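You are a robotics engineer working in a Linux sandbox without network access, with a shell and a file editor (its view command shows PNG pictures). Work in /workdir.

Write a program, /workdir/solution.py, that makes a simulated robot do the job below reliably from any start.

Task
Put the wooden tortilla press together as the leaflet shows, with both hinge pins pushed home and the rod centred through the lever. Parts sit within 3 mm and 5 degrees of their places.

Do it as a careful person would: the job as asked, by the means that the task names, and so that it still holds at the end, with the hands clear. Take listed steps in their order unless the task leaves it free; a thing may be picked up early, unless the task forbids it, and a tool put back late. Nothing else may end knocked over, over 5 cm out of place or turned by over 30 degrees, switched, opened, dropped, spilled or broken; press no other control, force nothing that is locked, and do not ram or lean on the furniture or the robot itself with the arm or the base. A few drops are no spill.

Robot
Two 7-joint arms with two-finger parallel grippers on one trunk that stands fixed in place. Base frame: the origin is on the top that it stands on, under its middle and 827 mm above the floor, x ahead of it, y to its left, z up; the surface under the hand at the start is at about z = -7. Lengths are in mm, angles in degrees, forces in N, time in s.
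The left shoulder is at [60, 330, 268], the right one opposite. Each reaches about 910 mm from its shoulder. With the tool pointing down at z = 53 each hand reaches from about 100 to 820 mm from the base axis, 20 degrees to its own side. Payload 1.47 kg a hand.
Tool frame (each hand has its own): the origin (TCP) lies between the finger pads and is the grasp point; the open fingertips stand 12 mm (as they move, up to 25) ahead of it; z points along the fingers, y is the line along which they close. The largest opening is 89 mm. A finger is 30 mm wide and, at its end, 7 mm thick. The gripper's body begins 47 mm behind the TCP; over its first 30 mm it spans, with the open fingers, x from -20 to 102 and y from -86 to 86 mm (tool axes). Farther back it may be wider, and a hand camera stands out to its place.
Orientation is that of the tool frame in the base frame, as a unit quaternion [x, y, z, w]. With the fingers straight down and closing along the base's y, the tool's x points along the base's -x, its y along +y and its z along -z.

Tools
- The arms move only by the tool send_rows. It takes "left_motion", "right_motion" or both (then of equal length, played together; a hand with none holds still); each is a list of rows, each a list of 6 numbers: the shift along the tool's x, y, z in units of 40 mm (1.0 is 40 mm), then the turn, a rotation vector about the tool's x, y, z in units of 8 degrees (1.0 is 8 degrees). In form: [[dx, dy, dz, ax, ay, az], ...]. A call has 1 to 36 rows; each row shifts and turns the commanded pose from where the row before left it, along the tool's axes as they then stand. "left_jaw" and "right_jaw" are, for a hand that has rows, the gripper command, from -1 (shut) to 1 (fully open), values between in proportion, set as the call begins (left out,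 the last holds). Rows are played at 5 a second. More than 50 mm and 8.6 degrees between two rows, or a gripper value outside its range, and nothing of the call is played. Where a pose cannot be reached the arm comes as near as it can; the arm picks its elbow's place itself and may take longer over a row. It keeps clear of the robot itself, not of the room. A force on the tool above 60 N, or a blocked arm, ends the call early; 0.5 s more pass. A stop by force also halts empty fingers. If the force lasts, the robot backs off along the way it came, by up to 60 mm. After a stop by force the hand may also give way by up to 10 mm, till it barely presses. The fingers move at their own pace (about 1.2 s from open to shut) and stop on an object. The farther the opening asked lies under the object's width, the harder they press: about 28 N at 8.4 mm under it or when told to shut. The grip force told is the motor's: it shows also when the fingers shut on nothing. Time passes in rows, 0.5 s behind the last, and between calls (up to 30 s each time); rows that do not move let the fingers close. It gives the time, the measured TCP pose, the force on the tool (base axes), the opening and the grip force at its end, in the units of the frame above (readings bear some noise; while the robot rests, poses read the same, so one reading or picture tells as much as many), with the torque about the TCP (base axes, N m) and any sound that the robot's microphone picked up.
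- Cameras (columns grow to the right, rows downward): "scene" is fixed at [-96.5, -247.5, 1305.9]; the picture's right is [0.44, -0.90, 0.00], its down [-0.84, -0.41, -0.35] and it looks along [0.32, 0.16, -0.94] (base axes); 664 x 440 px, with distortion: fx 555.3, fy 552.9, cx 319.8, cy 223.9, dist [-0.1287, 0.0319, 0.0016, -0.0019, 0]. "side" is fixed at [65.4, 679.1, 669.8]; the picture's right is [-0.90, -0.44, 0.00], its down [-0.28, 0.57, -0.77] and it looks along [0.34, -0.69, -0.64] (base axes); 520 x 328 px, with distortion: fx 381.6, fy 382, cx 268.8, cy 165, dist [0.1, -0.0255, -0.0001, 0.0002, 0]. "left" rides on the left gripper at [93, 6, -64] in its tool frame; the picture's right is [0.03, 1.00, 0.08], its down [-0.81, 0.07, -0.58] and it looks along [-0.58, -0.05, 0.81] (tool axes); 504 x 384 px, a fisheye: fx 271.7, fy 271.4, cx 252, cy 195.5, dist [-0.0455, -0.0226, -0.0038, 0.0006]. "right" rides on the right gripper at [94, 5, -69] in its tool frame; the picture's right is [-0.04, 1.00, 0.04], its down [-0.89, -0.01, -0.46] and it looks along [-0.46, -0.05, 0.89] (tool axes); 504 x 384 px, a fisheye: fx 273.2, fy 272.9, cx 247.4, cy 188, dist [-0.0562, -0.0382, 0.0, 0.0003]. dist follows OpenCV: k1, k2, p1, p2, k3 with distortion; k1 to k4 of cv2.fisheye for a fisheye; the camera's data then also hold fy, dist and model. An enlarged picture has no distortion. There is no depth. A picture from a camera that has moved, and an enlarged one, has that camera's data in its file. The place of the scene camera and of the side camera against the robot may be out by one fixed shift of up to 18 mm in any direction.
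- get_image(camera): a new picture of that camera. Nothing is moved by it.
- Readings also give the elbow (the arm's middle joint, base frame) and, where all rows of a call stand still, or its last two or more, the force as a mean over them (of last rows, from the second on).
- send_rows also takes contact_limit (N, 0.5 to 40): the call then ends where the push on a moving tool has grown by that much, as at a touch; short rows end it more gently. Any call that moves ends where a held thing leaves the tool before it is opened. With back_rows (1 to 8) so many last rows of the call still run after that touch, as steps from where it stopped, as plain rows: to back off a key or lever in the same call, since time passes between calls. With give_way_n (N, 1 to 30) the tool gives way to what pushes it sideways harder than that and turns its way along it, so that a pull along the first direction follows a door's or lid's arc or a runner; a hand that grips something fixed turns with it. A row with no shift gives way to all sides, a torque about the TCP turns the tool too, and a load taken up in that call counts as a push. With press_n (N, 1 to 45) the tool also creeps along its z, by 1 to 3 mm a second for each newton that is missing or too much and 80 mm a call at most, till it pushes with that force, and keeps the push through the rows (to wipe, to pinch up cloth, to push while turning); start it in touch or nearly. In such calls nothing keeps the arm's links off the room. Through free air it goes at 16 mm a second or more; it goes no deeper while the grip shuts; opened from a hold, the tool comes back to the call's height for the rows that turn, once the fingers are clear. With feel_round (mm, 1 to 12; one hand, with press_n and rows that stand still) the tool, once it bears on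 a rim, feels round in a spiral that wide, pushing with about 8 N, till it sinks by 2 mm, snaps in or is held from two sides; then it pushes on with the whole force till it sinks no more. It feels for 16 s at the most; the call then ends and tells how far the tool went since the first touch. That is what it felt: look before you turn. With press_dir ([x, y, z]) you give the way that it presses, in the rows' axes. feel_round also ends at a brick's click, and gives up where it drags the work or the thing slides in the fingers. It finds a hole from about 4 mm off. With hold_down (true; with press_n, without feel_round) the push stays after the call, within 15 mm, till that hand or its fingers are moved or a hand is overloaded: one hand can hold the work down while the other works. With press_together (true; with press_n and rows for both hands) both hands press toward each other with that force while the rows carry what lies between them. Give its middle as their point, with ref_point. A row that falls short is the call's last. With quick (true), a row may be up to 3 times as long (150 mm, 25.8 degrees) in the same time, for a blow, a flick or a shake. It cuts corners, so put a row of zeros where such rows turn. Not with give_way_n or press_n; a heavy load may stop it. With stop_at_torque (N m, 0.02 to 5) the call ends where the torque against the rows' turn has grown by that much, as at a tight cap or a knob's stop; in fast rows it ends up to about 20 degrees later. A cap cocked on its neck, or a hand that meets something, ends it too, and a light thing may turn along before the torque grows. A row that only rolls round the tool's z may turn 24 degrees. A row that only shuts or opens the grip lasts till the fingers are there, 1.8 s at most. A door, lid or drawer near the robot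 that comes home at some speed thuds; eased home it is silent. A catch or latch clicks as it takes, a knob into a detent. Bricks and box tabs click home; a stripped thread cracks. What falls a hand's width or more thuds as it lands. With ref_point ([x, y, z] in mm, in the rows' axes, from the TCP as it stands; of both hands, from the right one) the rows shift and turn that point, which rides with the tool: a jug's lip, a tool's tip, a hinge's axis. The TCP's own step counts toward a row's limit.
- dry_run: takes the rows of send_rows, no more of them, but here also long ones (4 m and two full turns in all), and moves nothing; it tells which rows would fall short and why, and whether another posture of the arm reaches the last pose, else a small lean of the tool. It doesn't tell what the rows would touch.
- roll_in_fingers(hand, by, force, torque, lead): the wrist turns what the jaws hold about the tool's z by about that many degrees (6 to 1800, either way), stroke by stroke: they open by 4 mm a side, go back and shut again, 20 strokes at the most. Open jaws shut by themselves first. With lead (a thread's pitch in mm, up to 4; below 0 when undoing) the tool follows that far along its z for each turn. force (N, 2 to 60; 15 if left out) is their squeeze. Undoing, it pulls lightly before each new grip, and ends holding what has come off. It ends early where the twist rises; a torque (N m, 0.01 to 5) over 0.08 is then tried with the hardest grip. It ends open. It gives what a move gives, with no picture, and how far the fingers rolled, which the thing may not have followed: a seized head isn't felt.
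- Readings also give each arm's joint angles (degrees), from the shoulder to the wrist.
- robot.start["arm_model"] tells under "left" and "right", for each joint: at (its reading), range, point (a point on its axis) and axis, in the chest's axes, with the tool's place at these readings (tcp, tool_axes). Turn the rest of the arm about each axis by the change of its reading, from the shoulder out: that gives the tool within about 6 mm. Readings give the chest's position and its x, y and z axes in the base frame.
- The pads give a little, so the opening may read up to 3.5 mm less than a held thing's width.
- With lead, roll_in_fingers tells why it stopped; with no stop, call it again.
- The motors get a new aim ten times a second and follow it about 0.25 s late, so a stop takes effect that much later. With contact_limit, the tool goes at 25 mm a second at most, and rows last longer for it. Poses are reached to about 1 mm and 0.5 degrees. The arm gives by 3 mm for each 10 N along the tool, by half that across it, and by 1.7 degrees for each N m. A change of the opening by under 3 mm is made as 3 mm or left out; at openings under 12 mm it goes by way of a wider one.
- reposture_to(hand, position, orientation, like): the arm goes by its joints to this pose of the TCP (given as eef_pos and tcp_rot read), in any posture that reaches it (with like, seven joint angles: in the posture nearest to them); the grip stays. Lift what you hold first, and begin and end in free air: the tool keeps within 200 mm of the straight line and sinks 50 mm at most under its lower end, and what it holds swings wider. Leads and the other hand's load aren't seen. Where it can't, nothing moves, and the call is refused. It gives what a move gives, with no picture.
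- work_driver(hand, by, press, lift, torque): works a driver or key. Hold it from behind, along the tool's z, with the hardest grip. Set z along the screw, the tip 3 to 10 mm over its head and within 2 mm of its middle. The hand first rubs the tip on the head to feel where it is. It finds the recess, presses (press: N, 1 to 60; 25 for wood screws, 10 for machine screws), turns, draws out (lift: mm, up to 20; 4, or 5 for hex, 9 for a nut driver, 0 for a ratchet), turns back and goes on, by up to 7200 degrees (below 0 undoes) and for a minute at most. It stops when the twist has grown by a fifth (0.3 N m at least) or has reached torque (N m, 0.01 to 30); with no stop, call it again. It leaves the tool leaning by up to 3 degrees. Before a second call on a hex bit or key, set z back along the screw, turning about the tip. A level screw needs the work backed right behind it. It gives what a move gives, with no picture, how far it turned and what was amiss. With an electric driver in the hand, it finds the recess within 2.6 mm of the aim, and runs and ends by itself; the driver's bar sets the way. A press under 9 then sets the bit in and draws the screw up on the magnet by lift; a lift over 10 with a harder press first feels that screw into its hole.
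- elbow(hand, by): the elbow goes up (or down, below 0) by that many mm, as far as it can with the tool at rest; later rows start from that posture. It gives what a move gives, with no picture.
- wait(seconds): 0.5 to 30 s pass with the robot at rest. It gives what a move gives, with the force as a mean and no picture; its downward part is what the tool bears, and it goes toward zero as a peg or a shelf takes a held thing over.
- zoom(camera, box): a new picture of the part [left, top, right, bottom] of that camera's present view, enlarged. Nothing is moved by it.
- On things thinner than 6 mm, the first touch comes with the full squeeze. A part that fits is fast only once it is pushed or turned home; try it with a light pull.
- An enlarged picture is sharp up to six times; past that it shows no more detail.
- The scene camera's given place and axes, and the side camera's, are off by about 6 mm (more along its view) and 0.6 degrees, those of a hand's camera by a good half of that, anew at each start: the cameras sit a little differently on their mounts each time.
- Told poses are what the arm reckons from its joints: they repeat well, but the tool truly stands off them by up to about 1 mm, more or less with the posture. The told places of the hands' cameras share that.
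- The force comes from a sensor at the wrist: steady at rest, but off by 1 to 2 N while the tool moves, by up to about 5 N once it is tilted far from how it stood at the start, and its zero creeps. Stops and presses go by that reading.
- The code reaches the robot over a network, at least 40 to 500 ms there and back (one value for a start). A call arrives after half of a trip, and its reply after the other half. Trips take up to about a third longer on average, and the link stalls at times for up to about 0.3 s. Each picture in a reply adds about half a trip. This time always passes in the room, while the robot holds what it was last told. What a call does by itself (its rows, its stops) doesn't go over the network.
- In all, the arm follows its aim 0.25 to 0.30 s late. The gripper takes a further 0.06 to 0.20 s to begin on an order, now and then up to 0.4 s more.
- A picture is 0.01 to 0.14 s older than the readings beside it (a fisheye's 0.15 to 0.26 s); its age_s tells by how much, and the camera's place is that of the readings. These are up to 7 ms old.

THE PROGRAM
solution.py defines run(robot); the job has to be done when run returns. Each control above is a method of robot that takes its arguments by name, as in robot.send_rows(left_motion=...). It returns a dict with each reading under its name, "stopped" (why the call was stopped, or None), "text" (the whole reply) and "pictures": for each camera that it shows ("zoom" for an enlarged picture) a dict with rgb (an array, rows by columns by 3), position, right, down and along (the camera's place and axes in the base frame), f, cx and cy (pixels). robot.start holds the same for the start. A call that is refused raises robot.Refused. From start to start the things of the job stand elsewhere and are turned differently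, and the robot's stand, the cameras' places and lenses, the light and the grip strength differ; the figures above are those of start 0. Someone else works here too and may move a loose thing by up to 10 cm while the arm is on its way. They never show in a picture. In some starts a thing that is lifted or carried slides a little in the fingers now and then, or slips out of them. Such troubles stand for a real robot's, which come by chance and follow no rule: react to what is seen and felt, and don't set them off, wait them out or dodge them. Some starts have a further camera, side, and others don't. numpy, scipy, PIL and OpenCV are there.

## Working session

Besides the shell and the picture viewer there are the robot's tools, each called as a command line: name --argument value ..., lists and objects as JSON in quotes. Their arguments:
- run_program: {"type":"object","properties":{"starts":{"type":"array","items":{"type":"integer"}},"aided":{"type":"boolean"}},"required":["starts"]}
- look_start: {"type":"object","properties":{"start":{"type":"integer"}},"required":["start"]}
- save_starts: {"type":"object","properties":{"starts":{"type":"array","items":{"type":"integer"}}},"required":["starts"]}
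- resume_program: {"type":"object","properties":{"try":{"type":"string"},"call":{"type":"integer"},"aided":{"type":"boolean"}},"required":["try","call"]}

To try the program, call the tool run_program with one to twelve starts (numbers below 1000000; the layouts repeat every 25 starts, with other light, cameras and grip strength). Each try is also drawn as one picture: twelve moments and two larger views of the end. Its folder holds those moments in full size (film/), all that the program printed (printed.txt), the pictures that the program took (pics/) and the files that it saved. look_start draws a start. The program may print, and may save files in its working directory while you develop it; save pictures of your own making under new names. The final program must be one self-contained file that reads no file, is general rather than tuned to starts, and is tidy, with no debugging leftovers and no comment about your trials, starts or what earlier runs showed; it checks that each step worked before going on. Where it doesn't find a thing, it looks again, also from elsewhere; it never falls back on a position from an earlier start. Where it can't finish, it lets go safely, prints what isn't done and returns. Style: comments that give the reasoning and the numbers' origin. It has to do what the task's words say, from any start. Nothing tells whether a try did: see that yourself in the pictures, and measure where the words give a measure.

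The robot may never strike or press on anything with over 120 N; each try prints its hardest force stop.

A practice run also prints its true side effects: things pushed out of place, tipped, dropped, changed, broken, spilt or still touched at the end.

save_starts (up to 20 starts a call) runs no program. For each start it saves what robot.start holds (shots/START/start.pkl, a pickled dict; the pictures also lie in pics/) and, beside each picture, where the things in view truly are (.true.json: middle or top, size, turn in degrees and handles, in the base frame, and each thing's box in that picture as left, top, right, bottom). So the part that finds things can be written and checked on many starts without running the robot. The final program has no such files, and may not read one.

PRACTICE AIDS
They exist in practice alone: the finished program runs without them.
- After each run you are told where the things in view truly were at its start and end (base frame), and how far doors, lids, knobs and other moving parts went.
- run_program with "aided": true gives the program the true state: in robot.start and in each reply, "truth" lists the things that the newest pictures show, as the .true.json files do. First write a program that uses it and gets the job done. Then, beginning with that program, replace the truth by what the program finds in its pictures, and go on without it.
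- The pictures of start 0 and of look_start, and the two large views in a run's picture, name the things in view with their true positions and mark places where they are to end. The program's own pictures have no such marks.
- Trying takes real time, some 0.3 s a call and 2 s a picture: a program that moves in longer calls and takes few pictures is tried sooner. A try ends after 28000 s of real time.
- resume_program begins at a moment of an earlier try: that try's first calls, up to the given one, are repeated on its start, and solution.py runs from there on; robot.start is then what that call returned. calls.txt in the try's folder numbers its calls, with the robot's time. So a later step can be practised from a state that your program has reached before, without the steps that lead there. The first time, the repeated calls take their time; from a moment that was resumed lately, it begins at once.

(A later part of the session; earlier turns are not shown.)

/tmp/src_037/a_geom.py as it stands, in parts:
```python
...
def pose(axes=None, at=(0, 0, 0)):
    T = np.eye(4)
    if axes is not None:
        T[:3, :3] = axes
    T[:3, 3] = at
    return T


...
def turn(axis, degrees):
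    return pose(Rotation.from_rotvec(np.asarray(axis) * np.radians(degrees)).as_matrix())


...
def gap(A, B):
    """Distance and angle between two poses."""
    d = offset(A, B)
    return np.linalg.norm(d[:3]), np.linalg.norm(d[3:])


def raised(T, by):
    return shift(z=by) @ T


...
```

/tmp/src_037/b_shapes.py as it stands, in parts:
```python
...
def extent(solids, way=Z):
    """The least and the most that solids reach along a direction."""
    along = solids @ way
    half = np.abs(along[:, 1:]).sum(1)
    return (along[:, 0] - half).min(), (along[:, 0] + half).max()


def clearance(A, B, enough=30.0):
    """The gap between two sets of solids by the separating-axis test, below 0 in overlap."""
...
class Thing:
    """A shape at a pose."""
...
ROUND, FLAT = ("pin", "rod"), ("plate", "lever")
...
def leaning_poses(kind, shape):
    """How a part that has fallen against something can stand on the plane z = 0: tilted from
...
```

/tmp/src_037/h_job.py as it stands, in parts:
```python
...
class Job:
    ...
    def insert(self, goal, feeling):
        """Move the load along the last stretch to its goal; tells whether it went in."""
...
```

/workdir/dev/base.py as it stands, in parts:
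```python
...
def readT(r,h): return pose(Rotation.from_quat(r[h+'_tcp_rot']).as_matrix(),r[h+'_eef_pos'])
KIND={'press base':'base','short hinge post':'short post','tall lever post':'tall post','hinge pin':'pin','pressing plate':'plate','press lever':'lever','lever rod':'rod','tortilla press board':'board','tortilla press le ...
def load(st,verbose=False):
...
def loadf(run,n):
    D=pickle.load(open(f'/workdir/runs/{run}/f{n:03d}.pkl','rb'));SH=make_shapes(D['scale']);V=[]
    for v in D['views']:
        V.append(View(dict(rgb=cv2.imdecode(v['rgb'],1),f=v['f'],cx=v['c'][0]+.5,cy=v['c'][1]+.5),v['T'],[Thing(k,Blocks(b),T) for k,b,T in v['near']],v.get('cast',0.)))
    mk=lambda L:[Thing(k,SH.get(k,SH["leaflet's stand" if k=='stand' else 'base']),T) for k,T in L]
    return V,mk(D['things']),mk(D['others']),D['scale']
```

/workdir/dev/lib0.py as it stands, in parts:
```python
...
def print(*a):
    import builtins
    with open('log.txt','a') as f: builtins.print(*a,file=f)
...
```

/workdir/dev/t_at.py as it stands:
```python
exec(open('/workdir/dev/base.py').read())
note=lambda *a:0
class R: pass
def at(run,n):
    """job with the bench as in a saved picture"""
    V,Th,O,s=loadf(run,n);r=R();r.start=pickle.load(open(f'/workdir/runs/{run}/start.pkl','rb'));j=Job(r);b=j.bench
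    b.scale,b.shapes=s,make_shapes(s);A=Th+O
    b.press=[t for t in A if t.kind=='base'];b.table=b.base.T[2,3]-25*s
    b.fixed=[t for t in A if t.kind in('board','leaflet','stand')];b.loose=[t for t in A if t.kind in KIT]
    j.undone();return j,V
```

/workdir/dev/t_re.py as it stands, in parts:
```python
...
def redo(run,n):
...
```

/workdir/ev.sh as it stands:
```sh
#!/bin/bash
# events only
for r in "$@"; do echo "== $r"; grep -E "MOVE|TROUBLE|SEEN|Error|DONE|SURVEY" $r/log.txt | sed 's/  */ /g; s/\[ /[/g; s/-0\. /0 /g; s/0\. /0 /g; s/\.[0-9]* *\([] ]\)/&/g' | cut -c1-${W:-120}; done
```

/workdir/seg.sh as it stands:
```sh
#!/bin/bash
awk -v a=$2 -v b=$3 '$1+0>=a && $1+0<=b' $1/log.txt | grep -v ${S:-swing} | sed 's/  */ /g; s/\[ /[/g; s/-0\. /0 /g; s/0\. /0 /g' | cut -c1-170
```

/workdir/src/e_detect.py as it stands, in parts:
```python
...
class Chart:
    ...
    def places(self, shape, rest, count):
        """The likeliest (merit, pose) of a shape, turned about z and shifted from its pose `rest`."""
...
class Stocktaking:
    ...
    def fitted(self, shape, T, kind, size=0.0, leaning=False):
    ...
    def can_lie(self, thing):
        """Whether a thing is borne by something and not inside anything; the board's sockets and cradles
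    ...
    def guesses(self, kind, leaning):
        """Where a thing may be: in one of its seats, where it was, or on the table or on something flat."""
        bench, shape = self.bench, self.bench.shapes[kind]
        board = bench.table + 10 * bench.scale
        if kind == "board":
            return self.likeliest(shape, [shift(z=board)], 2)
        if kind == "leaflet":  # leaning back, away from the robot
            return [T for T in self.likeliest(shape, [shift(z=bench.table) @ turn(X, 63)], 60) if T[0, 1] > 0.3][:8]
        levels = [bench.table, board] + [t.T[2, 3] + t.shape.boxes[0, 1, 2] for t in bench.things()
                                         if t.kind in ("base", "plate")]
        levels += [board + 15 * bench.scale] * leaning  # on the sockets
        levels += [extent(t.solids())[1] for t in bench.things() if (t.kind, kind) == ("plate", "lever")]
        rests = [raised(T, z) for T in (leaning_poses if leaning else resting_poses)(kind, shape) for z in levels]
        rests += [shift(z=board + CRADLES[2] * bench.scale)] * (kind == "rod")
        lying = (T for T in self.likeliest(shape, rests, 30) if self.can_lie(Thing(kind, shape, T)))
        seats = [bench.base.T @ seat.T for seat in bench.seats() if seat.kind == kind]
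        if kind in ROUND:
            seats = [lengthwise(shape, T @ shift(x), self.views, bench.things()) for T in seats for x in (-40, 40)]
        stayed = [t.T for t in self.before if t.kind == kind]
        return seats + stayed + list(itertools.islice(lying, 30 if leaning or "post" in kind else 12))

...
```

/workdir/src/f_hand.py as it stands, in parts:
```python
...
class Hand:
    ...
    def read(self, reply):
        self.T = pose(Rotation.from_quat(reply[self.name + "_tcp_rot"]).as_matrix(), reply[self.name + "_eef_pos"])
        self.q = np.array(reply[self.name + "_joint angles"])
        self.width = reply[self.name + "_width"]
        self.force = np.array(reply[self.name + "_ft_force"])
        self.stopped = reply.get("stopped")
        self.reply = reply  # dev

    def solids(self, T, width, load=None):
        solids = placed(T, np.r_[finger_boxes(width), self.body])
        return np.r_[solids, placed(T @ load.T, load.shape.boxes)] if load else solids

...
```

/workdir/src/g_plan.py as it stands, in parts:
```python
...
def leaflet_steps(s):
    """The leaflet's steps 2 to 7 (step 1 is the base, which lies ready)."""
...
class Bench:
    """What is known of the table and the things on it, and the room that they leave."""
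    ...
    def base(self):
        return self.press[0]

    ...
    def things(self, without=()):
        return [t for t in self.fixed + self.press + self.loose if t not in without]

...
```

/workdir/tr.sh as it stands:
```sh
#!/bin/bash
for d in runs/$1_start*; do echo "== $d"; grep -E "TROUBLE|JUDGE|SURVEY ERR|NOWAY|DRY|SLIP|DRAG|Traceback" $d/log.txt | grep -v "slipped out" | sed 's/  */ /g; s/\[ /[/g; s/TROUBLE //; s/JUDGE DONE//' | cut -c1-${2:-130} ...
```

```bash
cd /workdir && python dev/v_at.py 037_start15 1 544 -144 26 70; grep -n "def leaning_poses" -A22 src/b_shapes.py; grep -n "def resting_poses" -A25 src/b_shapes.py
```

```text
291:def leaning_poses(kind, shape):
292-    """How a part that has fallen against something can stand on the plane z = 0: tilted from
293-    its resting poses, in steps that lift one end by 20 mm."""
294-    for rest in resting_poses(kind, shape):
295-        tilts = []
296-        for axis, way in ((X, Y), (Y, X)):
297-            step = min(25, np.degrees(20 / np.ptp(extent(placed(rest, shape.boxes), way))))
298-            most = 5 * (way is X) if kind in ROUND else min(3, int(45 / step))
299-            tilts.append([turn(axis, k * step) for k in range(-most, most + 1)])
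300-        for roll, pitch in itertools.product(*tilts):
301-            yield raised(pitch @ roll @ rest, -extent(placed(pitch @ roll @ rest, shape.boxes))[0])
302-
303-
304-def fingertip(width):
305-    """How far the fingertips stand ahead of the TCP: they swing on 52 mm links that are
306-    upright at an opening of 20 mm."""
307-    return 25.3 - 52 + np.sqrt(52 ** 2 - (width / 2 - 10) ** 2)
308-
309-
310-def finger_boxes(width):
311-    """Pads, their backing, and the links up to the gripper's body, in the tool frame."""
312-    w, tip = width / 2, fingertip(width)
313-    return np.array([b for side in (-1, 1) for b in (
280:def resting_poses(kind, shape, every=False):
281-    """How a part can lie on the plane z = 0, up to a turn about z. Poses that only differ
282-    by the part's symmetry are left out unless `every` is set."""
283-    if kind == "pin":  # on its head's rim and its tip
284-        return [shift(z=0.8 * shape.profile[:, 1].max()) @ turn(Y, 6.2)]
285-    turns = [pose()] + [turn(Y, 90)] * (kind == "lever")
286-    if "post" in kind:
287-        turns += [turn(X, 180)] + [turn(axis, by) for axis in (X, Y) for by in (90, -90)[:1 + every]]
288-    return [raised(T, -extent(placed(T, shape.boxes))[0]) for T in turns]
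289-
290-
291-def leaning_poses(kind, shape):
292-    """How a part that has fallen against something can stand on the plane z = 0: tilted from
293-    its resting poses, in steps that lift one end by 20 mm."""
294-    for rest in resting_poses(kind, shape):
295-        tilts = []
296-        for axis, way in ((X, Y), (Y, X)):
297-            step = min(25, np.degrees(20 / np.ptp(extent(placed(rest, shape.boxes), way))))
298-            most = 5 * (way is X) if kind in ROUND else min(3, int(45 / step))
299-            tilts.append([turn(axis, k * step) for k in range(-most, most + 1)])
300-        for roll, pitch in itertools.product(*tilts):
301-            yield raised(pitch @ roll @ rest, -extent(placed(pitch @ roll @ rest, shape.boxes))[0])
302-
303-
304-def fingertip(width):
305-    """How far the fingertips stand ahead of the TCP: they swing on 52 mm links that are
```

View /workdir/v/a.jpg

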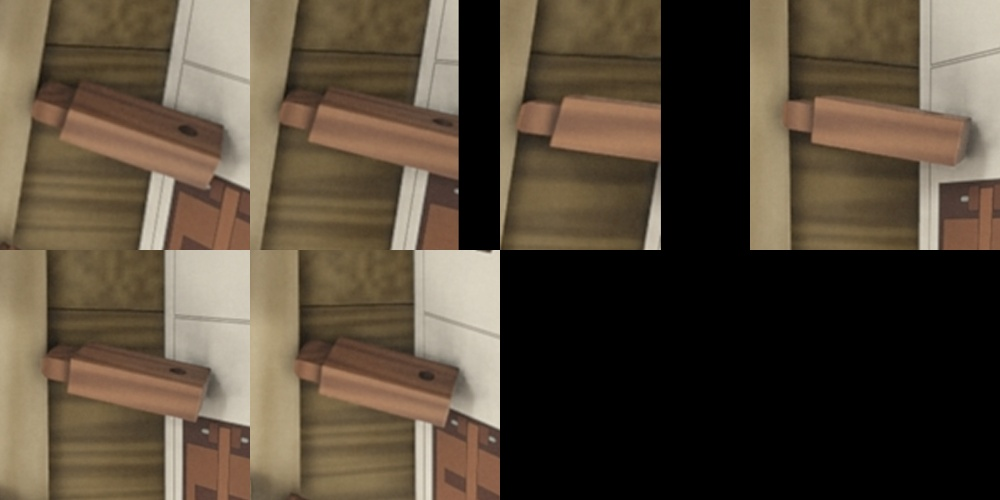

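```bash
cd /workdir && cat > /tmp/q2.py <<'E'
exec(open('/workdir/dev/t_re.py').read().split("if __name__")[0])
j,S,miss,_=redo('037_start15',1);b=j.bench
V,Th,O,s=loadf('037_start15',62);true=Th[0];shape=b.shapes['tall post'];print(true.T, S.can_lie(true))
print('stand gap',clearance(true.solids(),np.concatenate([t.solids() for t in b.fixed if t.kind=='stand'])),'bottom',extent(true.solids())[0]-b.table)
board=b.table+10*b.scale
levels=[b.table,board]+[t.T[2,3]+t.shape.boxes[0,1,2] for t in b.things() if t.kind in("base","plate")]+[board+15*b.scale]
rests=[raised(T,z) for T in leaning_poses('tall post',shape) for z in levels];print(len(rests))
P=sorted([p for r in rests for p in S.chart.places(shape,r,30)],key=lambda p:-p[0])
n=0
for i,(m,T) in enumerate(P[:6000]):
    ok=S.can_lie(Thing('tall post',shape,T));n+=ok
    if gap(T,true.T)[0]<12 and i<1500 : 
        f=S.fitted(shape,T,'tall post',leaning=True) if ok else None
        print(i,n,round(m,1),ok,T[:3,3],T[2,:3],f and round(f.score,2))
    elif ok and n<=30: print('   ',i,n,round(m,1),T[:3,3],T[2,:3])
E
python /tmp/q2.py | head -70
```

```text
[[   0.08   -0.44    0.89  543.6 ]
 [   0.97   -0.17   -0.17 -144.56]
 [   0.22    0.88    0.41   26.08]
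 [   0.      0.      0.      1.  ]] True
stand gap -1.5281613332296757 bottom 0.5486729604671421
300
    95 1 24.7 [484.    -2.    64.64] [0. 0. 1.]
    106 2 24.4 [482.   -18.    72.86] [0. 0. 1.]
    119 3 24.0 [484.    14.    64.64] [0. 0. 1.]
    129 4 23.8 [222.  32.  79.] [0. 0. 1.]
    154 5 23.4 [213.03  -7.07  63.77] [0.   0.9  0.44]
    172 6 23.0 [210.   -28.    51.24] [0. 1. 0.]
    173 7 23.0 [486.     0.    50.28] [0. 0. 1.]
    178 8 23.0 [210.   -20.    51.24] [0. 1. 0.]
    179 9 23.0 [210.   -18.    51.24] [0. 1. 0.]
    183 10 22.9 [ 238.   -240.     50.28] [0. 0. 1.]
    184 11 22.9 [211.59 -31.13  63.77] [0.   0.9  0.44]
    187 12 22.8 [482.    -2.    72.86] [0. 0. 1.]
    190 13 22.8 [218.   132.    50.28] [0. 0. 1.]
    199 14 22.7 [211.59 -31.13  57.64] [0.   0.9  0.44]
    204 15 22.6 [211.03 -15.07  57.64] [0.   0.9  0.44]
    211 16 22.6 [214.88  -4.19  70.42] [0.   0.78 0.63]
    212 17 22.6 [214.88  -8.19  70.42] [0.   0.78 0.63]
    215 18 22.6 [218.   220.    50.28] [0. 0. 1.]
    227 19 22.4 [212.88 -34.19  64.28] [0.   0.78 0.63]
    232 20 22.4 [208.   -50.    51.24] [0. 1. 0.]
    238 21 22.3 [482.   -34.    72.86] [0. 0. 1.]
    242 22 22.3 [220. -10.  79.] [0. 0. 1.]
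    254 23 22.1 [486.   -12.    50.28] [0. 0. 1.]
    255 24 22.1 [208.88 -28.19  41.7 ] [0.   0.78 0.63]
    270 25 22.0 [218.   102.    50.28] [0. 0. 1.]
    288 26 21.8 [196.    20.    50.28] [0. 0. 1.]
    294 27 21.8 [214.07  -4.07  64.28] [0.   0.78 0.63]
    305 28 21.6 [ 238.   -220.     50.28] [0. 0. 1.]
    306 29 21.6 [218.   190.    50.28] [0. 0. 1.]
    309 30 21.6 [218.   156.    50.28] [0. 0. 1.]
376 36 21.1 True [ 542.46 -143.68   25.21] [0.42 0.81 0.4 ] 0.78
461 43 20.5 True [ 541.04 -148.4    25.48] [0.   0.9  0.44] 0.63
677 53 19.4 True [ 541.89 -141.11   29.9 ] [-0.9   0.    0.44] 0.38
762 60 19.1 False [ 543.17 -145.91   20.57] [0.42 0.88 0.2 ] None
1344 117 17.5 False [ 543.08 -147.6    17.87] [-0.88 -0.41  0.23] None
1468 126 17.2 True [ 537.99 -147.82   32.13] [0.   0.78 0.63] 0.38
1491 131 17.1 True [ 543.89 -145.11   20.32] [-0.9   0.    0.44] 0.3
```

```bash
cd /workdir && cat > /tmp/e.py <<'E'
import sys; sys.path.insert(0,'/workdir'); from sub import *
sub('src/e_detect.py',
('''30 if leaning or "post" in kind else 12))''','''100 if leaning else 30 if "post" in kind else 12))'''))
E
python /tmp/e.py && ALL=1 python dev/t_re.py 037_start15:1 | grep -E "missing|tall"; python build.py
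```

```text
037_start15:1 missing [] 146 s
tall post 2 1.53 0.81 0.72 1.0 False [ 241.85 -186.2    50.17] [0. 0. 1.] err -1
tall post 1 1.3 0.78 0.71 1.0 True [ 543.11 -144.82   25.12] [0.22 0.89 0.41] err -1
tall post 0 0.48 0.36 0.31 1.0 True [206.52 -52.22  51.56] [0.12 0.99 0.02] err -1
2564 lines
```

run_program --starts '[18,19,20,21,22,23,24,13]' --aided false

```text
start 18: the program ran to its end; ended at 927 s after 629 calls; force stops 0; side effects: none; picture: runs/038_start18/film.png
truly, at the start (base frame, mm): press base middle [316.0, 40.0, 24.0], turned -83.0 degrees; short hinge post middle [427.0, -144.0, 33.0], turned 75.0 degrees; tall lever post middle [521.0, -68.0, 54.0], turned -159.0 degrees; hinge pin middle [324.0, 161.0, 16.0], turned 16.0 degrees; short hinge post middle [461.0, -64.0, 33.0], turned 146.0 degrees; tall lever post middle [327.0, -235.0, 54.0], turned 61.0 degrees; hinge pin middle [321.0, -150.0, 16.0], turned 13.0 degrees; pressing plate middle [353.0, 301.0, 32.0], turned -172.0 degrees; press lever middle [309.0, -103.0, 20.0], turned 108.0 degrees; lever rod middle [273.0, -237.0, 23.0], turned 97.0 degrees; tortilla press board middle [367.0, 50.0, 12.0], turned -83.0 degrees; tortilla press leaflet middle [708.0, 5.0, 132.0], turned -94.0 degrees
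truly, at the end (base frame, mm): press base middle [317.0, 41.0, 24.0], turned -83.0 degrees; short hinge post middle [432.0, -11.0, 45.0], turned 97.0 degrees; tall lever post middle [205.0, 49.0, 66.0], turned -83.0 degrees; hinge pin middle [431.0, -9.0, 51.0], turned -83.0 degrees; short hinge post middle [415.0, 120.0, 45.0], turned 97.0 degrees; tall lever post middle [211.0, 5.0, 66.0], turned 97.0 degrees; hinge pin middle [415.0, 118.0, 52.0], turned 97.0 degrees; pressing plate middle [335.0, 44.0, 61.0], turned -83.0 degrees; press lever middle [315.0, 40.0, 94.0], turned -83.0 degrees; lever rod middle [208.0, 26.0, 94.0], turned 98.0 degrees

start 19: the program ran to its end; ended at 1128 s after 682 calls; force stops 0; side effects: none; picture: runs/038_start19/film.png
truly, at the start (base frame, mm): press base middle [340.0, 62.0, 20.0], turned -102.0 degrees; short hinge post middle [268.0, -168.0, 28.0], turned -161.0 degrees; tall lever post middle [195.0, -150.0, 50.0], turned 92.0 degrees; hinge pin middle [454.0, 304.0, 12.0], turned 136.0 degrees; short hinge post middle [564.0, -152.0, 7.0], turned -146.0 degrees; tall lever post middle [530.0, -273.0, 40.0], turned -113.0 degrees; hinge pin middle [322.0, -72.0, 12.0], turned -5.0 degrees; pressing plate middle [301.0, 280.0, 27.0], turned -90.0 degrees; press lever middle [350.0, -117.0, 16.0], turned 91.0 degrees; lever rod middle [229.0, -251.0, 18.0], turned -87.0 degrees; tortilla press board middle [337.0, 27.0, 8.0], turned -87.0 degrees; tortilla press leaflet middle [652.0, 103.0, 128.0], turned -80.0 degrees
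truly, at the end (base frame, mm): press base middle [341.0, 62.0, 20.0], turned -102.0 degrees; short hinge post middle [431.0, -24.0, 40.0], turned -102.0 degrees; tall lever post middle [231.0, 63.0, 61.0], turned 78.0 degrees; hinge pin middle [457.0, 102.0, 47.0], turned 78.0 degrees; short hinge post middle [458.0, 104.0, 40.0], turned -102.0 degrees; tall lever post middle [240.0, 107.0, 61.0], turned -102.0 degrees; hinge pin middle [431.0, -21.0, 47.0], turned -102.0 degrees; pressing plate middle [358.0, 59.0, 56.0], turned -102.0 degrees; press lever middle [339.0, 63.0, 89.0], turned -102.0 degrees; lever rod middle [235.0, 86.0, 89.0], turned -103.0 degrees
truly, parts that move: nutcracker lever turns from 0 (shut) to 100 (open) degrees: 100 at the start, 100 to 100 on the way, 100 at the end; mill setting screw turns from 0 (shut) to 180 (open) degrees: 140.6 at the start, 140.6 to 140.6 on the way, 140.6 at the end

start 20: the program ran to its end; ended at 1535 s after 868 calls; force stops 0; side effects: none; picture: runs/038_start20/film.png
truly, at the start (base frame, mm): press base middle [318.0, 37.0, 23.0], turned 104.0 degrees; short hinge post middle [514.0, 12.0, 22.0], turned -148.0 degrees; tall lever post middle [528.0, -215.0, 44.0], turned -142.0 degrees; hinge pin middle [480.0, 398.0, 11.0], turned -127.0 degrees; short hinge post middle [289.0, -295.0, 32.0], turned -105.0 degrees; tall lever post middle [198.0, -269.0, 53.0], turned 122.0 degrees; hinge pin middle [419.0, -244.0, 15.0], turned -86.0 degrees; pressing plate middle [285.0, 268.0, 31.0], turned 41.0 degrees; press lever middle [348.0, -143.0, 19.0], turned 93.0 degrees; lever rod middle [229.0, -250.0, 22.0], turned -86.0 degrees; tortilla press board middle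 [338.0, 33.0, 11.0], turned -86.0 degrees; tortilla press leaflet middle [654.0, 88.0, 131.0], turned -86.0 degrees
truly, at the end (base frame, mm): press base middle [318.0, 36.0, 23.0], turned 104.0 degrees; short hinge post middle [197.0, 74.0, 44.0], turned -76.0 degrees; tall lever post middle [420.0, 85.0, 65.0], turned -76.0 degrees; hinge pin middle [198.0, 71.0, 50.0], turned 104.0 degrees; short hinge post middle [229.0, -56.0, 44.0], turned 104.0 degrees; tall lever post middle [430.0, 42.0, 65.0], turned 104.0 degrees; hinge pin middle [229.0, -53.0, 51.0], turned -76.0 degrees; pressing plate middle [300.0, 31.0, 60.0], turned 104.0 degrees; press lever middle [319.0, 36.0, 94.0], turned 105.0 degrees; lever rod middle [425.0, 63.0, 93.0], turned -76.0 degrees

start 21: the program ran to its end; ended at 1165 s after 634 calls; force stops 0; side effects: none; picture: runs/038_start21/film.png
truly, at the start (base frame, mm): press base middle [337.0, 2.0, 14.0], turned -89.0 degrees; short hinge post middle [303.0, -196.0, 23.0], turned 34.0 degrees; tall lever post middle [512.0, -317.0, 35.0], turned -109.0 degrees; hinge pin middle [590.0, -39.0, -3.0], turned -57.0 degrees; short hinge post middle [225.0, -371.0, 23.0], turned 104.0 degrees; tall lever post middle [480.0, -198.0, 45.0], turned -38.0 degrees; hinge pin middle [416.0, -286.0, 7.0], turned 22.0 degrees; pressing plate middle [343.0, 220.0, 22.0], turned -88.0 degrees; press lever middle [331.0, -148.0, 10.0], turned 97.0 degrees; lever rod middle [208.0, -277.0, 13.0], turned -91.0 degrees; tortilla press board middle [337.0, -6.0, 2.0], turned -91.0 degrees; tortilla press leaflet middle [715.0, -15.0, 123.0], turned -96.0 degrees
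truly, at the end (base frame, mm): press base middle [338.0, 2.0, 14.0], turned -89.0 degrees; short hinge post middle [445.0, -63.0, 35.0], turned 91.0 degrees; tall lever post middle [228.0, 23.0, 56.0], turned -89.0 degrees; hinge pin middle [443.0, 67.0, 42.0], turned 91.0 degrees; short hinge post middle [443.0, 70.0, 35.0], turned 91.0 degrees; tall lever post middle [229.0, -21.0, 56.0], turned -89.0 degrees; hinge pin middle [445.0, -60.0, 41.0], turned -89.0 degrees; pressing plate middle [356.0, 2.0, 51.0], turned -89.0 degrees; press lever middle [337.0, 1.0, 84.0], turned -90.0 degrees; lever rod middle [229.0, 1.0, 84.0], turned -89.0 degrees

start 22: the program ran to its end; ended at 2050 s after 1311 calls; force stops 1, the hardest at 60 N; side effects: none; picture: runs/038_start22/film.png
truly, at the start (base frame, mm): press base middle [389.0, -37.0, 16.0], turned -98.0 degrees; short hinge post middle [552.0, -147.0, 15.0], turned -27.0 degrees; tall lever post middle [224.0, -43.0, 36.0], turned -145.0 degrees; hinge pin middle [558.0, 136.0, 9.0], turned -138.0 degrees; short hinge post middle [394.0, -395.0, 25.0], turned 82.0 degrees; tall lever post middle [234.0, -196.0, 46.0], turned 33.0 degrees; hinge pin middle [176.0, -333.0, -1.0], turned 86.0 degrees; pressing plate middle [344.0, 206.0, 24.0], turned 20.0 degrees; press lever middle [372.0, -195.0, 13.0], turned -113.0 degrees; lever rod middle [240.0, -280.0, 15.0], turned 82.0 degrees; tortilla press board middle [398.0, -39.0, 5.0], turned -98.0 degrees; tortilla press leaflet middle [705.0, 12.0, 125.0], turned -92.0 degrees
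truly, at the end (base frame, mm): press base middle [390.0, -38.0, 16.0], turned -98.0 degrees; short hinge post middle [501.0, 12.0, 36.0], turned -97.0 degrees; tall lever post middle [288.0, -2.0, 57.0], turned -98.0 degrees; hinge pin middle [484.0, -113.0, 43.0], turned -98.0 degrees; short hinge post middle [484.0, -116.0, 36.0], turned -98.0 degrees; tall lever post middle [281.0, -44.0, 57.0], turned 82.0 degrees; hinge pin middle [501.0, 9.0, 43.0], turned 83.0 degrees; pressing plate middle [408.0, -40.0, 52.0], turned -98.0 degrees; press lever middle [387.0, -38.0, 85.0], turned -99.0 degrees; lever rod middle [284.0, -24.0, 84.0], turned 81.0 degrees

start 23: the program ran to its end; ended at 1071 s after 686 calls; force stops 0; side effects: none; picture: runs/038_start23/film.png
truly, at the start (base frame, mm): press base middle [348.0, 22.0, 22.0], turned -89.0 degrees; short hinge post middle [302.0, -351.0, 31.0], turned -52.0 degrees; tall lever post middle [422.0, -329.0, 53.0], turned -176.0 degrees; hinge pin middle [423.0, 153.0, 14.0], turned 34.0 degrees; short hinge post middle [591.0, -221.0, 9.0], turned 150.0 degrees; tall lever post middle [234.0, -197.0, 53.0], turned 109.0 degrees; hinge pin middle [319.0, -197.0, 14.0], turned 171.0 degrees; pressing plate middle [248.0, 315.0, 30.0], turned 101.0 degrees; press lever middle [374.0, -105.0, 18.0], turned 91.0 degrees; lever rod middle [240.0, -268.0, 21.0], turned -85.0 degrees; tortilla press leaflet middle [729.0, -22.0, 130.0], turned -69.0 degrees; tortilla press board middle [344.0, 21.0, 10.0], turned -85.0 degrees
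truly, at the end (base frame, mm): press base middle [349.0, 22.0, 22.0], turned -89.0 degrees; short hinge post middle [456.0, 92.0, 43.0], turned 92.0 degrees; tall lever post middle [237.0, 41.0, 65.0], turned -89.0 degrees; hinge pin middle [459.0, -41.0, 50.0], turned -89.0 degrees; short hinge post middle [459.0, -44.0, 43.0], turned 91.0 degrees; tall lever post middle [237.0, -4.0, 65.0], turned 91.0 degrees; hinge pin middle [456.0, 89.0, 50.0], turned 92.0 degrees; pressing plate middle [368.0, 22.0, 60.0], turned -89.0 degrees; press lever middle [347.0, 22.0, 94.0], turned -88.0 degrees; lever rod middle [237.0, 18.0, 93.0], turned -88.0 degrees

start 24: the program ran to its end; ended at 982 s after 642 calls; force stops 0; side effects: none; picture: runs/038_start24/film.png
truly, at the start (base frame, mm): press base middle [345.0, -3.0, 17.0], turned -91.0 degrees; short hinge post middle [461.0, -257.0, 25.0], turned 4.0 degrees; tall lever post middle [322.0, -236.0, 47.0], turned 118.0 degrees; hinge pin middle [460.0, 186.0, 9.0], turned 71.0 degrees; short hinge post middle [375.0, -268.0, 25.0], turned 115.0 degrees; tall lever post middle [165.0, -207.0, 37.0], turned 20.0 degrees; hinge pin middle [201.0, -360.0, 9.0], turned -3.0 degrees; pressing plate middle [284.0, 277.0, 24.0], turned 3.0 degrees; press lever middle [349.0, -125.0, 13.0], turned 92.0 degrees; lever rod middle [213.0, -255.0, 15.0], turned -90.0 degrees; tortilla press board middle [341.0, 18.0, 4.0], turned -90.0 degrees; tortilla press leaflet middle [676.0, 110.0, 125.0], turned -82.0 degrees
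truly, at the end (base frame, mm): press base middle [345.0, -2.0, 17.0], turned -91.0 degrees; short hinge post middle [454.0, 63.0, 37.0], turned 89.0 degrees; tall lever post middle [236.0, 23.0, 59.0], turned 88.0 degrees; hinge pin middle [453.0, 60.0, 44.0], turned 89.0 degrees; short hinge post middle [452.0, -70.0, 37.0], turned -91.0 degrees; tall lever post middle [235.0, -21.0, 59.0], turned -91.0 degrees; hinge pin middle [452.0, -67.0, 44.0], turned -91.0 degrees; pressing plate middle [364.0, -2.0, 54.0], turned -91.0 degrees; press lever middle [343.0, -1.0, 87.0], turned -92.0 degrees; lever rod middle [235.0, 0.0, 86.0], turned -91.0 degrees

start 13: the program ran to its end; ended at 1768 s after 1164 calls; force stops 0; side effects: none; picture: runs/038_start13/film.png
truly, at the start (base frame, mm): press base middle [346.0, -5.0, 15.0], turned -86.0 degrees; short hinge post middle [484.0, -235.0, 24.0], turned -82.0 degrees; tall lever post middle [478.0, -176.0, 46.0], turned 58.0 degrees; hinge pin middle [402.0, 268.0, 7.0], turned 14.0 degrees; short hinge post middle [407.0, -358.0, 24.0], turned 111.0 degrees; tall lever post middle [219.0, -312.0, 46.0], turned 132.0 degrees; hinge pin middle [361.0, -362.0, 7.0], turned -105.0 degrees; pressing plate middle [264.0, 234.0, 23.0], turned -14.0 degrees; press lever middle [305.0, -169.0, 11.0], turned 74.0 degrees; lever rod middle [245.0, -290.0, 14.0], turned -86.0 degrees; tortilla press leaflet middle [670.0, 2.0, 123.0], turned -87.0 degrees; tortilla press board middle [356.0, -4.0, 3.0], turned -86.0 degrees
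truly, at the end (base frame, mm): press base middle [347.0, -5.0, 15.0], turned -87.0 degrees; short hinge post middle [460.0, -66.0, 36.0], turned -87.0 degrees; tall lever post middle [235.0, 11.0, 58.0], turned 93.0 degrees; hinge pin middle [451.0, 66.0, 43.0], turned 94.0 degrees; short hinge post middle [451.0, 69.0, 36.0], turned -87.0 degrees; tall lever post middle [237.0, -34.0, 58.0], turned -87.0 degrees; hinge pin middle [460.0, -63.0, 43.0], turned -87.0 degrees; pressing plate middle [366.0, -4.0, 53.0], turned -86.0 degrees; press lever middle [346.0, -5.0, 86.0], turned -87.0 degrees; lever rod middle [235.0, -12.0, 86.0], turned -87.0 degrees
```

```bash
cd /workdir && cat > dev/judge.py <<'E'
"""lines: START: then x y z yaw for base, short, tall, pin, short, tall, pin, plate, lever, rod (order of the truth text)"""
exec(open('/workdir/dev/base.py').read())
K=['short post','tall post','pin','short post','tall post','pin','plate','lever','rod']
for line in sys.stdin:
    if ':' not in line: continue
    st,r=line.split(':');A=np.array(r.replace(';',' ').split(),float).reshape(10,4)
    def errs(s,d):
        B=pose(at=A[0,:3])@turn(Z,A[0,3]+d);seats=[t for v in leaflet_steps(s).values() for t in v]
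        return np.array([min(np.linalg.norm((B@t.T)[:3,3]-a[:3]) for t in seats if t.kind==k) for k,a in zip(K,A[1:])])
    E=min((errs(s,d) for s in np.arange(.9,1.05,.004) for d in np.linspace(-.5,.5,5)),key=lambda E:(E.clip(0,5)**2).sum())
    yaw=[abs((a[3]-A[0,3]+m/2)%m-m/2) for k,a in zip(K,A[1:]) for m in [360 if k in FLAT else 180]]
    print(st,'worst %.1f mm (%s)'%(E.max(),K[E.argmax()]),'%.0f deg'%max(yaw),E.round(1))
E
python dev/judge.py <<'E'
18: 317 41 24 -83;432 -11 45 97;205 49 66 -83;431 -9 51 -83;415 120 45 97;211 5 66 97;415 118 52 97;335 44 61 -83;315 40 94 -83;208 26 94 98
19: 341 62 20 -102;431 -24 40 -102;231 63 61 78;457 102 47 78;458 104 40 -102;240 107 61 -102;431 -21 47 -102;358 59 56 -102;339 63 89 -102;235 86 89 -103
20: 318 36 23 104;197 74 44 -76;420 85 65 -76;198 71 50 104;229 -56 44 104;430 42 65 104;229 -53 51 -76;300 31 60 104;319 36 94 105;425 63 93 -76
21: 338 2 14 -89;445 -63 35 91;228 23 56 -89;443 67 42 91;443 70 35 91;229 -21 56 -89;445 -60 41 -89;356 2 51 -89;337 1 84 -90;229 1 84 -89
22: 390 -38 16 -98;501 12 36 -97;288 -2 57 -98;484 -113 43 -98;484 -116 36 -98;281 -44 57 82;501 9 43 83;408 -40 52 -98;387 -38 85 -99;284 -24 84 81
23: 349 22 22 -89;456 92 43 92;237 41 65 -89;459 -41 50 -89;459 -44 43 91;237 -4 65 91;456 89 50 92;368 22 60 -89;347 22 94 -88;237 18 93 -88
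24: 345 -2 17 -91;454 63 37 89;236 23 59 88;453 60 44 89;452 -70 37 -91;235 -21 59 -91;452 -67 44 -91;364 -2 54 -91;343 -1 87 -92;235 0 86 -91
13: 347 -5 15 -87;460 -66 36 -87;235 11 58 93;451 66 43 94;451 69 36 -87;237 -34 58 -87;460 -63 43 -87;366 -4 53 -86;346 -5 86 -87;235 -12 86 -87
E
bash tr.sh 038
```

```text
18 worst 1.6 mm (pin) 1 deg [0.7 0.8 1.6 0.9 0.4 1.5 1.6 0.9 1.4]
19 worst 2.2 mm (plate) 1 deg [0.3 0.4 1.6 0.4 1.4 1.  2.2 0.7 1.9]
20 worst 1.2 mm (pin) 1 deg [0.6 1.2 1.  1.  0.6 1.2 1.1 0.9 1. ]
21 worst 1.7 mm (pin) 1 deg [1.2 1.4 1.7 1.5 1.1 1.3 1.5 1.3 0.7]
22 worst 1.7 mm (tall post) 1 deg [1.1 0.6 1.3 0.8 1.7 1.  1.  1.7 1.3]
23 worst 2.3 mm (pin) 1 deg [0.9 0.8 2.3 2.  1.7 0.9 1.1 0.6 1.6]
24 worst 1.6 mm (rod) 1 deg [0.7 0.9 1.5 0.6 1.3 0.7 0.7 1.  1.6]
13 worst 1.6 mm (pin) 1 deg [0.7 0.5 1.6 1.3 0.7 0.9 1.  0.9 1.3]
== runs/038_start13
1049 Trouble('the pin has turned in the fingers')
1114 SLIP at [363.2 -379.9 41.3] 0.0 stopped in row 1 (right hand): the held thing left the tool; the commanded pose is now the me
1290 Trouble('the pin lies otherwise than thought')
1402 Trouble('the pin has turned in the fingers')
1524 Trouble('the pin has turned in the fingers')
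1657 Trouble('the pin has turned in the fingers')
1801 SLIP at [455.2 -101.4 67.9] 0.0 stopped in row 2 (right hand): the held thing left the tool; the commanded pose is now the me
1824 Lost('stopped in row 1 (right hand): the held thing left the tool; the commanded pose is now the measured one')
== runs/038_start18
 463 Trouble('the pin lies otherwise than thought')
== runs/038_start19
== runs/038_start20
 651 Trouble('the pin lies otherwise than thought')
 881 SLIP at [253.1 -98.1 72.2] 0.0 stopped in row 3 (right hand): the held thing left the tool; the commanded pose is now the mea
1123 Trouble('the fingers came down on the pin')
== runs/038_start21
== runs/038_start22
 411 Lost('the fingers missed the short post')
1057 Lost('the hand met something')
1239 Lost('the hand met something')
1432 Lost('the hand met something')
2086 DRY mm and 0.0 degrees; no clear posture reaches the last pose from here; it does with the tool turned by [-10.0, 10.0, 4.0] 
2087 DRY mm and 0.0 degrees; no clear posture reaches the last pose from here; it does with the tool turned by [-10.0, 10.0, 4.0] 
2088 DRY mm and 0.0 degrees; no clear posture reaches the last pose from here; it does with the tool turned by [-10.0, 10.0, 4.0] 
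2088 DRY mm and 0.0 degrees; no clear posture reaches the last pose from here; it does with the tool turned by [-10.0, 10.0, 4.0] 
2088 NoWay('out of reach')
== runs/038_start23
== runs/038_start24
 783 Trouble('the pin lies otherwise than thought')
```

```bash
cd /workdir && grep -n -i "force\|stop" runs/038_start22/calls.txt | grep -v "changed by" | cut -c1-260 | head; W=150 bash ev.sh runs/038_start22 | head -50; S='-E swing|cand' bash seg.sh runs/038_start22 370 420
```

```text
== runs/038_start22
 288 SURVEY 2 missing []
 289 MOVE short post right 0.63 [550.98 -146.95 40.42] -> [500.41 12.13 36.39] True lean 0 0 [0 0 25.04] [0 1. -0.] 38.7616
 377 SEEN short post [0.19 0 0.02]
 378 MOVE short post right 1.01 [395.93 -395.55 50.72] -> [483.7 -115.77 36.05] True lean 15 15 [0 3.7 25.69] [0 0.97 -0.26] 38.7616
 411 TROUBLE Lost('the fingers missed the short post')
 719 SURVEY 2 missing []
 720 MOVE short post right 4.28 [442.7 -337.06 37.1 ] -> [482.79 -115.6 36.31] True lean 42 30 [-12.52 0 26.56] [0.87 0 0.5 ] 48.2456
 808 SEEN short post [0.43 0 0.01]
 808 MOVE plate right 1.09 [348.85 188.17 52.62] -> [407.17 -39.4 52.88] True lean 0 0 [0 -19.44 29.15] [-1. 0 -0.] 42.5552
 876 SEEN plate [0.63 0 0.11]
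 883 MOVE pin right 3.0 [530.76 111.92 31.37] -> [483.83 -111.92 42.8 ] True lean 9 15 [-37.62 0 18.91] [0.97 0 0.26] 33.071200000000005
1012 SEEN pin [1.1 0 0.21]
1015 MOVE pin left 10.69 [185.5 -316.77 26.06] -> [502.45 28.09 43.16] True lean 22 24 [-19.42 10.03 24.21] [0.99 0.05 0.12] 25.0712
1057 TROUBLE Lost('the hand met something')
1182 SURVEY 2 missing []
1185 MOVE pin left 10.83 [185.79 -316.9 25.52] -> [502.26 27.96 43.15] True lean 22 24 [-19.42 10.03 24.21] [0.99 0.05 0.12] 25.0712
1239 TROUBLE Lost('the hand met something')
1372 SURVEY 2 missing []
1375 MOVE pin left 11.08 [185.66 -317.16 25.41] -> [502.24 27.81 43.15] True lean 22 11 [-19.42 10.03 24.21] [0.99 0.05 0.12] 25.0712
1432 TROUBLE Lost('the hand met something')
1562 SURVEY 2 missing []
1595 SEEN finally short post [0.74 0 0.03]
1596 SEEN finally short post [1.22 0 0.09]
1597 SEEN finally plate [0.78 0 0.15]
1597 SEEN finally pin [0.91 1.28 0.34]
1613 MOVE pin left 3.23 [172.04 -310.01 38.59] -> [167.84 -298.27 -0.57] False lean 20 20 [-26.57 -3.88 36.5 ] [-0.05 0.94 -0.35] 0
1782 SURVEY 2 missing []
1798 MOVE pin left 4.0 [171.27 -311.51 38.13] -> [167.73 -299.81 -1.12] False lean 20 20 [-26.81 -3.89 36.5 ] [-0.02 0.94 -0.35] 0
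1996 SURVEY 2 missing []
2036 MOVE pin left 12.05 [184.45 -322.36 25.8 ] -> [502.4 27.57 43.24] True lean 22 11 [-19.42 10.03 24.21] [0.99 0.05 0.12] 25.0712
2088 TROUBLE NoWay('out of reach')
2173 MOVE pin right 22.32 [178.68 -358.64 20.96] -> [440 -20 59.54] False lean 59 59 [17.3 3.24 24.64] [-0.61 0.1 0.79] 15.5872
2252 SEEN pin None
2258 MOVE pin left 4.9 [446.62 8.22 86.49] -> [500.71 11.01 42.68] True lean 16 30 [-31.6 6.21 23.16] [-1. 0 -0.] 33.071200000000005
2386 SEEN pin [2.27 0 0.31]
2387 MOVE pin left 0.99 [511.56 58.45 60.66] -> [501.75 11.22 43.92] True lean 15 15 [-45.91 4.49 16.74] [-1. 0 -0.] 0
2467 SEEN pin [1.02 0 0.42]
2468 MOVE tall post left 0.65 [223.23 -43.12 60.2 ] -> [287.82 -2.06 57.31] True lean 0 0 [0 0 23.56] [1. 0 -0.] 48.2456
2527 SEEN tall post [0.27 0 0.04]
2527 MOVE tall post left 0.92 [233.24 -195.79 69.66] -> [282.05 -43.98 57.05] True lean 0 0 [0 0 23.56] [-1. 0 -0.] 48.2456
2592 SEEN tall post [0.96 0 0.07]
2592 MOVE lever left 1.57 [368.63 -194.16 30.58] -> [388.41 -35.82 84.47] True lean 0 0 [0 0 17.86] [0 1. -0.] 37.8132
2657 SEEN lever [1.18 0 0.42]
2660 MOVE rod left 4.44 [232.51 -282.3 36.92] -> [277.72 -67.67 83.84] True lean 21 15 [3.4 -5.73 21.38] [0.97 -0.07 0.25] 23.5872
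2732 SEEN rod [48.06 2.49 4.51]
2732 MOVE rod left 0.16 [267.23 -130.82 94.88] -> [283.62 -23.47 84.7 ] True lean 4 0 [59.37 0 17.33] [1. 0 -0.] 0
2777 SEEN rod [0.99 0.43 1. ]
2793 SEEN finally short post [0.92 0 0.36]
2793 SEEN finally short post [0.86 0 0.32]
 370 jaws 89.0 88.5 0.0 [-0.1 -0.1 -0.1] 176.0
 374 jaws 89.0 88.5 0.1 [-0.4 -0.5 -0.4] 179.5
 376 refit press 2 0.98 [-0.22 0.53 0.31 0 0 -0.07]
 376 pic 9
 376 base alone 0.98 [0 0 0.01 0 0 0 ]
 377 level 0.93 [0.13 -0.13 0 0 0 0.02] free 0.93 [0.13 -0.16 0.04 -0.05 0 0.03]
 377 refit short post 2 0.93 1.0 [-0.21 0.01 0.16 0.13 -0.03 -0.32]
 377 pic 10
 377 SEEN short post [0.19 0 0.02]
 378 MOVE short post right 1.01 [395.93 -395.55 50.72] -> [483.7 -115.77 36.05] True lean 15 15 [0 3.7 25.69] [0 0.97 -0.26] 38.7616
 381 jaws 89.0 88.5 0.1 [0 0.2 -0.5] 183.9
 385 jaws 89.0 88.5 0.1 [0 -0.2 -0.1] 187.5
 386 refit press 2 0.86 [0.2 -0.06 0.04 0 0 -0.06]
 386 pic 11
 387 base alone 0.86 [-0.01 0 0.01 0 0 0 ]
 390 jaws 89.0 88.5 0.1 [0.1 0.2 -0.3] 192.2
 395 jaws 89.0 88.5 0.2 [-0.2 -0.1 -0.4] 195.8
 397 refit short post 2 0.92 1.0 [-0.1 0.98 -0.31 -0.03 0.19 -0.22]
 397 pic 12
 399 jaws 38.8 38.9 0.0 [-0.1 -0.2 -0.4] 199.4
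 404 glide r [23.1 0.4 86. 0 0 0 ] err [-0.65 -0.63 -0.14 -0.04 -0.07 0.04] F [0 0.1 -0.2] w 38.9 None 206.4
 406 refit short post 3 0.66 1.0 [0.02 0 -0.09 -0.01 0.04 0.05]
 406 pic 13
 407 glide r [1.8 0.1 6.8 0 0 -0.1] err [-0.01 -0.84 0.43 -0.06 0.05 0.1 ] F [-0.1 0.1 -0.2] w 38.9 None 209.1
 408 glide r [7.7 0 28.8 0 0 0 ] err [-0.25 -0.18 0.4 -0.07 -0.06 0.1 ] F [0 0 0.] w 38.9 None 211.0
 409 jaws 0 0.0 22.6 [-0.1 -0.2 0.1] 212.7
 411 jaws 38.8 38.9 0.0 [0 0 0.1] 214.3
 411 TROUBLE Lost('the fingers missed the short post')
 413 glide r [-27.4 -0.4 -102.1 0 0 0 ] err [-0.5 -0.25 0.27 -0.06 0.17 0.1 ] F [-0.1 -0.1 -0.5] w 38.9 None 218.3
 416 jaws 89.0 88.8 0.1 [0.1 0.1 -0.2] 222.6
 419 jaws 89.0 88.8 0.1 [-0.1 0.1 -0.2] 225.9
```

```bash
cd /workdir && S='-E swing|cand' bash seg.sh runs/038_start22 1020 1066; echo; S='-E swing|cand|jaws' bash seg.sh runs/038_start22 1215 1245; echo;  S='-E swing|cand|jaws' bash seg.sh runs/038_start22 1405 1440
```

```text
1029 jaws 89.0 88.8 0.1 [0.2 0.2 0 ] 597.2
1032 jaws 89.0 88.8 0.1 [0.4 0.2 -0.1] 600.5
1034 refit press 2 0.83 [-0.12 -0.21 -0.28 0 0 0.51]
1034 pic 41
1034 base alone 0.85 [0.11 0.15 -0.03 0 0 -0.28]
1037 jaws 89.0 88.8 0.0 [0.1 0.3 -0.5] 605.2
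1041 jaws 89.0 88.8 0.1 [0.1 -0.1 -0.3] 610.0
1043 refit pin 2 0.93 1.0 [0.17 1.8 -1.08 -0.22 0.07 2. ]
1043 pic 42
1045 jaws 25.1 24.9 0.1 [0.2 -0.5 -0.2] 614.6
1052 glide l [-1.3 -51.8 97.1 0 0 0 ] err [0.06 -0.6 0.13 0.03 0.1 0 ] F [-0.1 0.7 0.2] w 24.9 None 623.2
1054 refit pin 3 0.92 0.99 [-0.21 0.12 0.05 -0.01 0.4 0.15]
1054 pic 43
1055 glide l [-0.1 0 6.8 0 -0.3 -0.3] err [-0.14 0.51 -0.16 -0.09 0.03 0.13] F [0.4 0.4 0.1] w 24.9 None 626.1
1057 glide l [-0.1 0 21.8 0 0 0 ] err [-0.18 -0.15 -3.56 -0.09 -0.13 0.1 ] F [0.1 1. 0.7] w 24.9 d): the force on the tool changed by as much 628.0
1057 TROUBLE Lost('the hand met something')
1060 glide l [0.6 49.8 -121.3 0 0 0 ] err [-0.49 -0.06 0.58 -0.07 0.01 0.21] F [0.6 -0.2 -0.4] w 24.9 None 631.1
1066 jaws 89.0 88.8 0.1 [0.2 0.2 -0.2] 639.5

1217 refit press 2 0.86 [-0.2 -0.11 0.27 0 0 0.49]
1218 pic 45
1218 base alone 0.84 [0.02 0.13 -0.08 0 0 -0.29]
1227 refit pin 2 0.94 1.0 [0.22 1.31 -0.83 -0.22 0.05 1.92]
1227 pic 46
1234 glide l [-0.4 -52. 97.7 0 0 0 ] err [-0.08 -0.71 -0.36 -0.09 0.13 -0.08] F [0.3 0.8 -0.1] w 25.2 None 784.1
1236 refit pin 3 0.93 0.99 [-0.17 0.04 0.19 0 0.14 0.04]
1236 pic 47
1237 glide l [-0.1 0.1 6.8 0 -0.1 -0.1] err [-0.36 0.03 0.13 -0.18 0.17 0 ] F [0.2 1. 0 ] w 25.2 None 787.0
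1239 glide l [0 0 21.8 0 0 0 ] err [-0.11 -0.45 -3.93 -0.18 0.33 0.03] F [0.2 1.5 1. ] w 25.2 d): the force on the tool changed by as much 789.0
1239 TROUBLE Lost('the hand met something')
1243 glide l [0.2 49.8 -121.1 0 0 0 ] err [-0.01 -0.64 0.19 -0.18 0.33 0.03] F [0 0.4 0 ] w 25.2 None 792.2

1409 refit press 2 0.85 [-0.39 0.18 -0.15 0 0 0.45]
1409 pic 49
1409 base alone 0.98 [0.23 0.06 0.03 0 0 -0.24]
1419 refit pin 2 0.93 1.0 [-0.15 1.44 -0.39 -0.2 0.03 1.65]
1419 pic 50
1427 glide l [-0.1 -51.9 97.5 0 0 0 ] err [0.12 -0.59 -0.68 -0.18 -0.13 0.06] F [0.5 0.6 -0.1] w 24.9 None 944.7
1429 refit pin 3 0.91 1.0 [-0.17 0.08 0.1 0 0.16 0.01]
1429 pic 51
1430 glide l [-0.1 0 6.8 0 -0.1 -0.1] err [0.24 -0.07 -0.58 -0.19 0.17 0.16] F [0.6 0.8 -0.4] w 24.9 None 947.6
1432 glide l [0 0 21.8 0 0 0 ] err [0.49 -0.02 -3.56 -0.09 0.1 0.06] F [0.1 1. 0.7] w 24.9 d): the force on the tool changed by as much 949.5
1432 TROUBLE Lost('the hand met something')
1436 glide l [-0.2 49.8 -121.2 0 0 0 ] err [0.59 -0.2 -0.6 -0.19 0.17 0.16] F [0.1 0.6 -0.3] w 24.9 None 952.8
```

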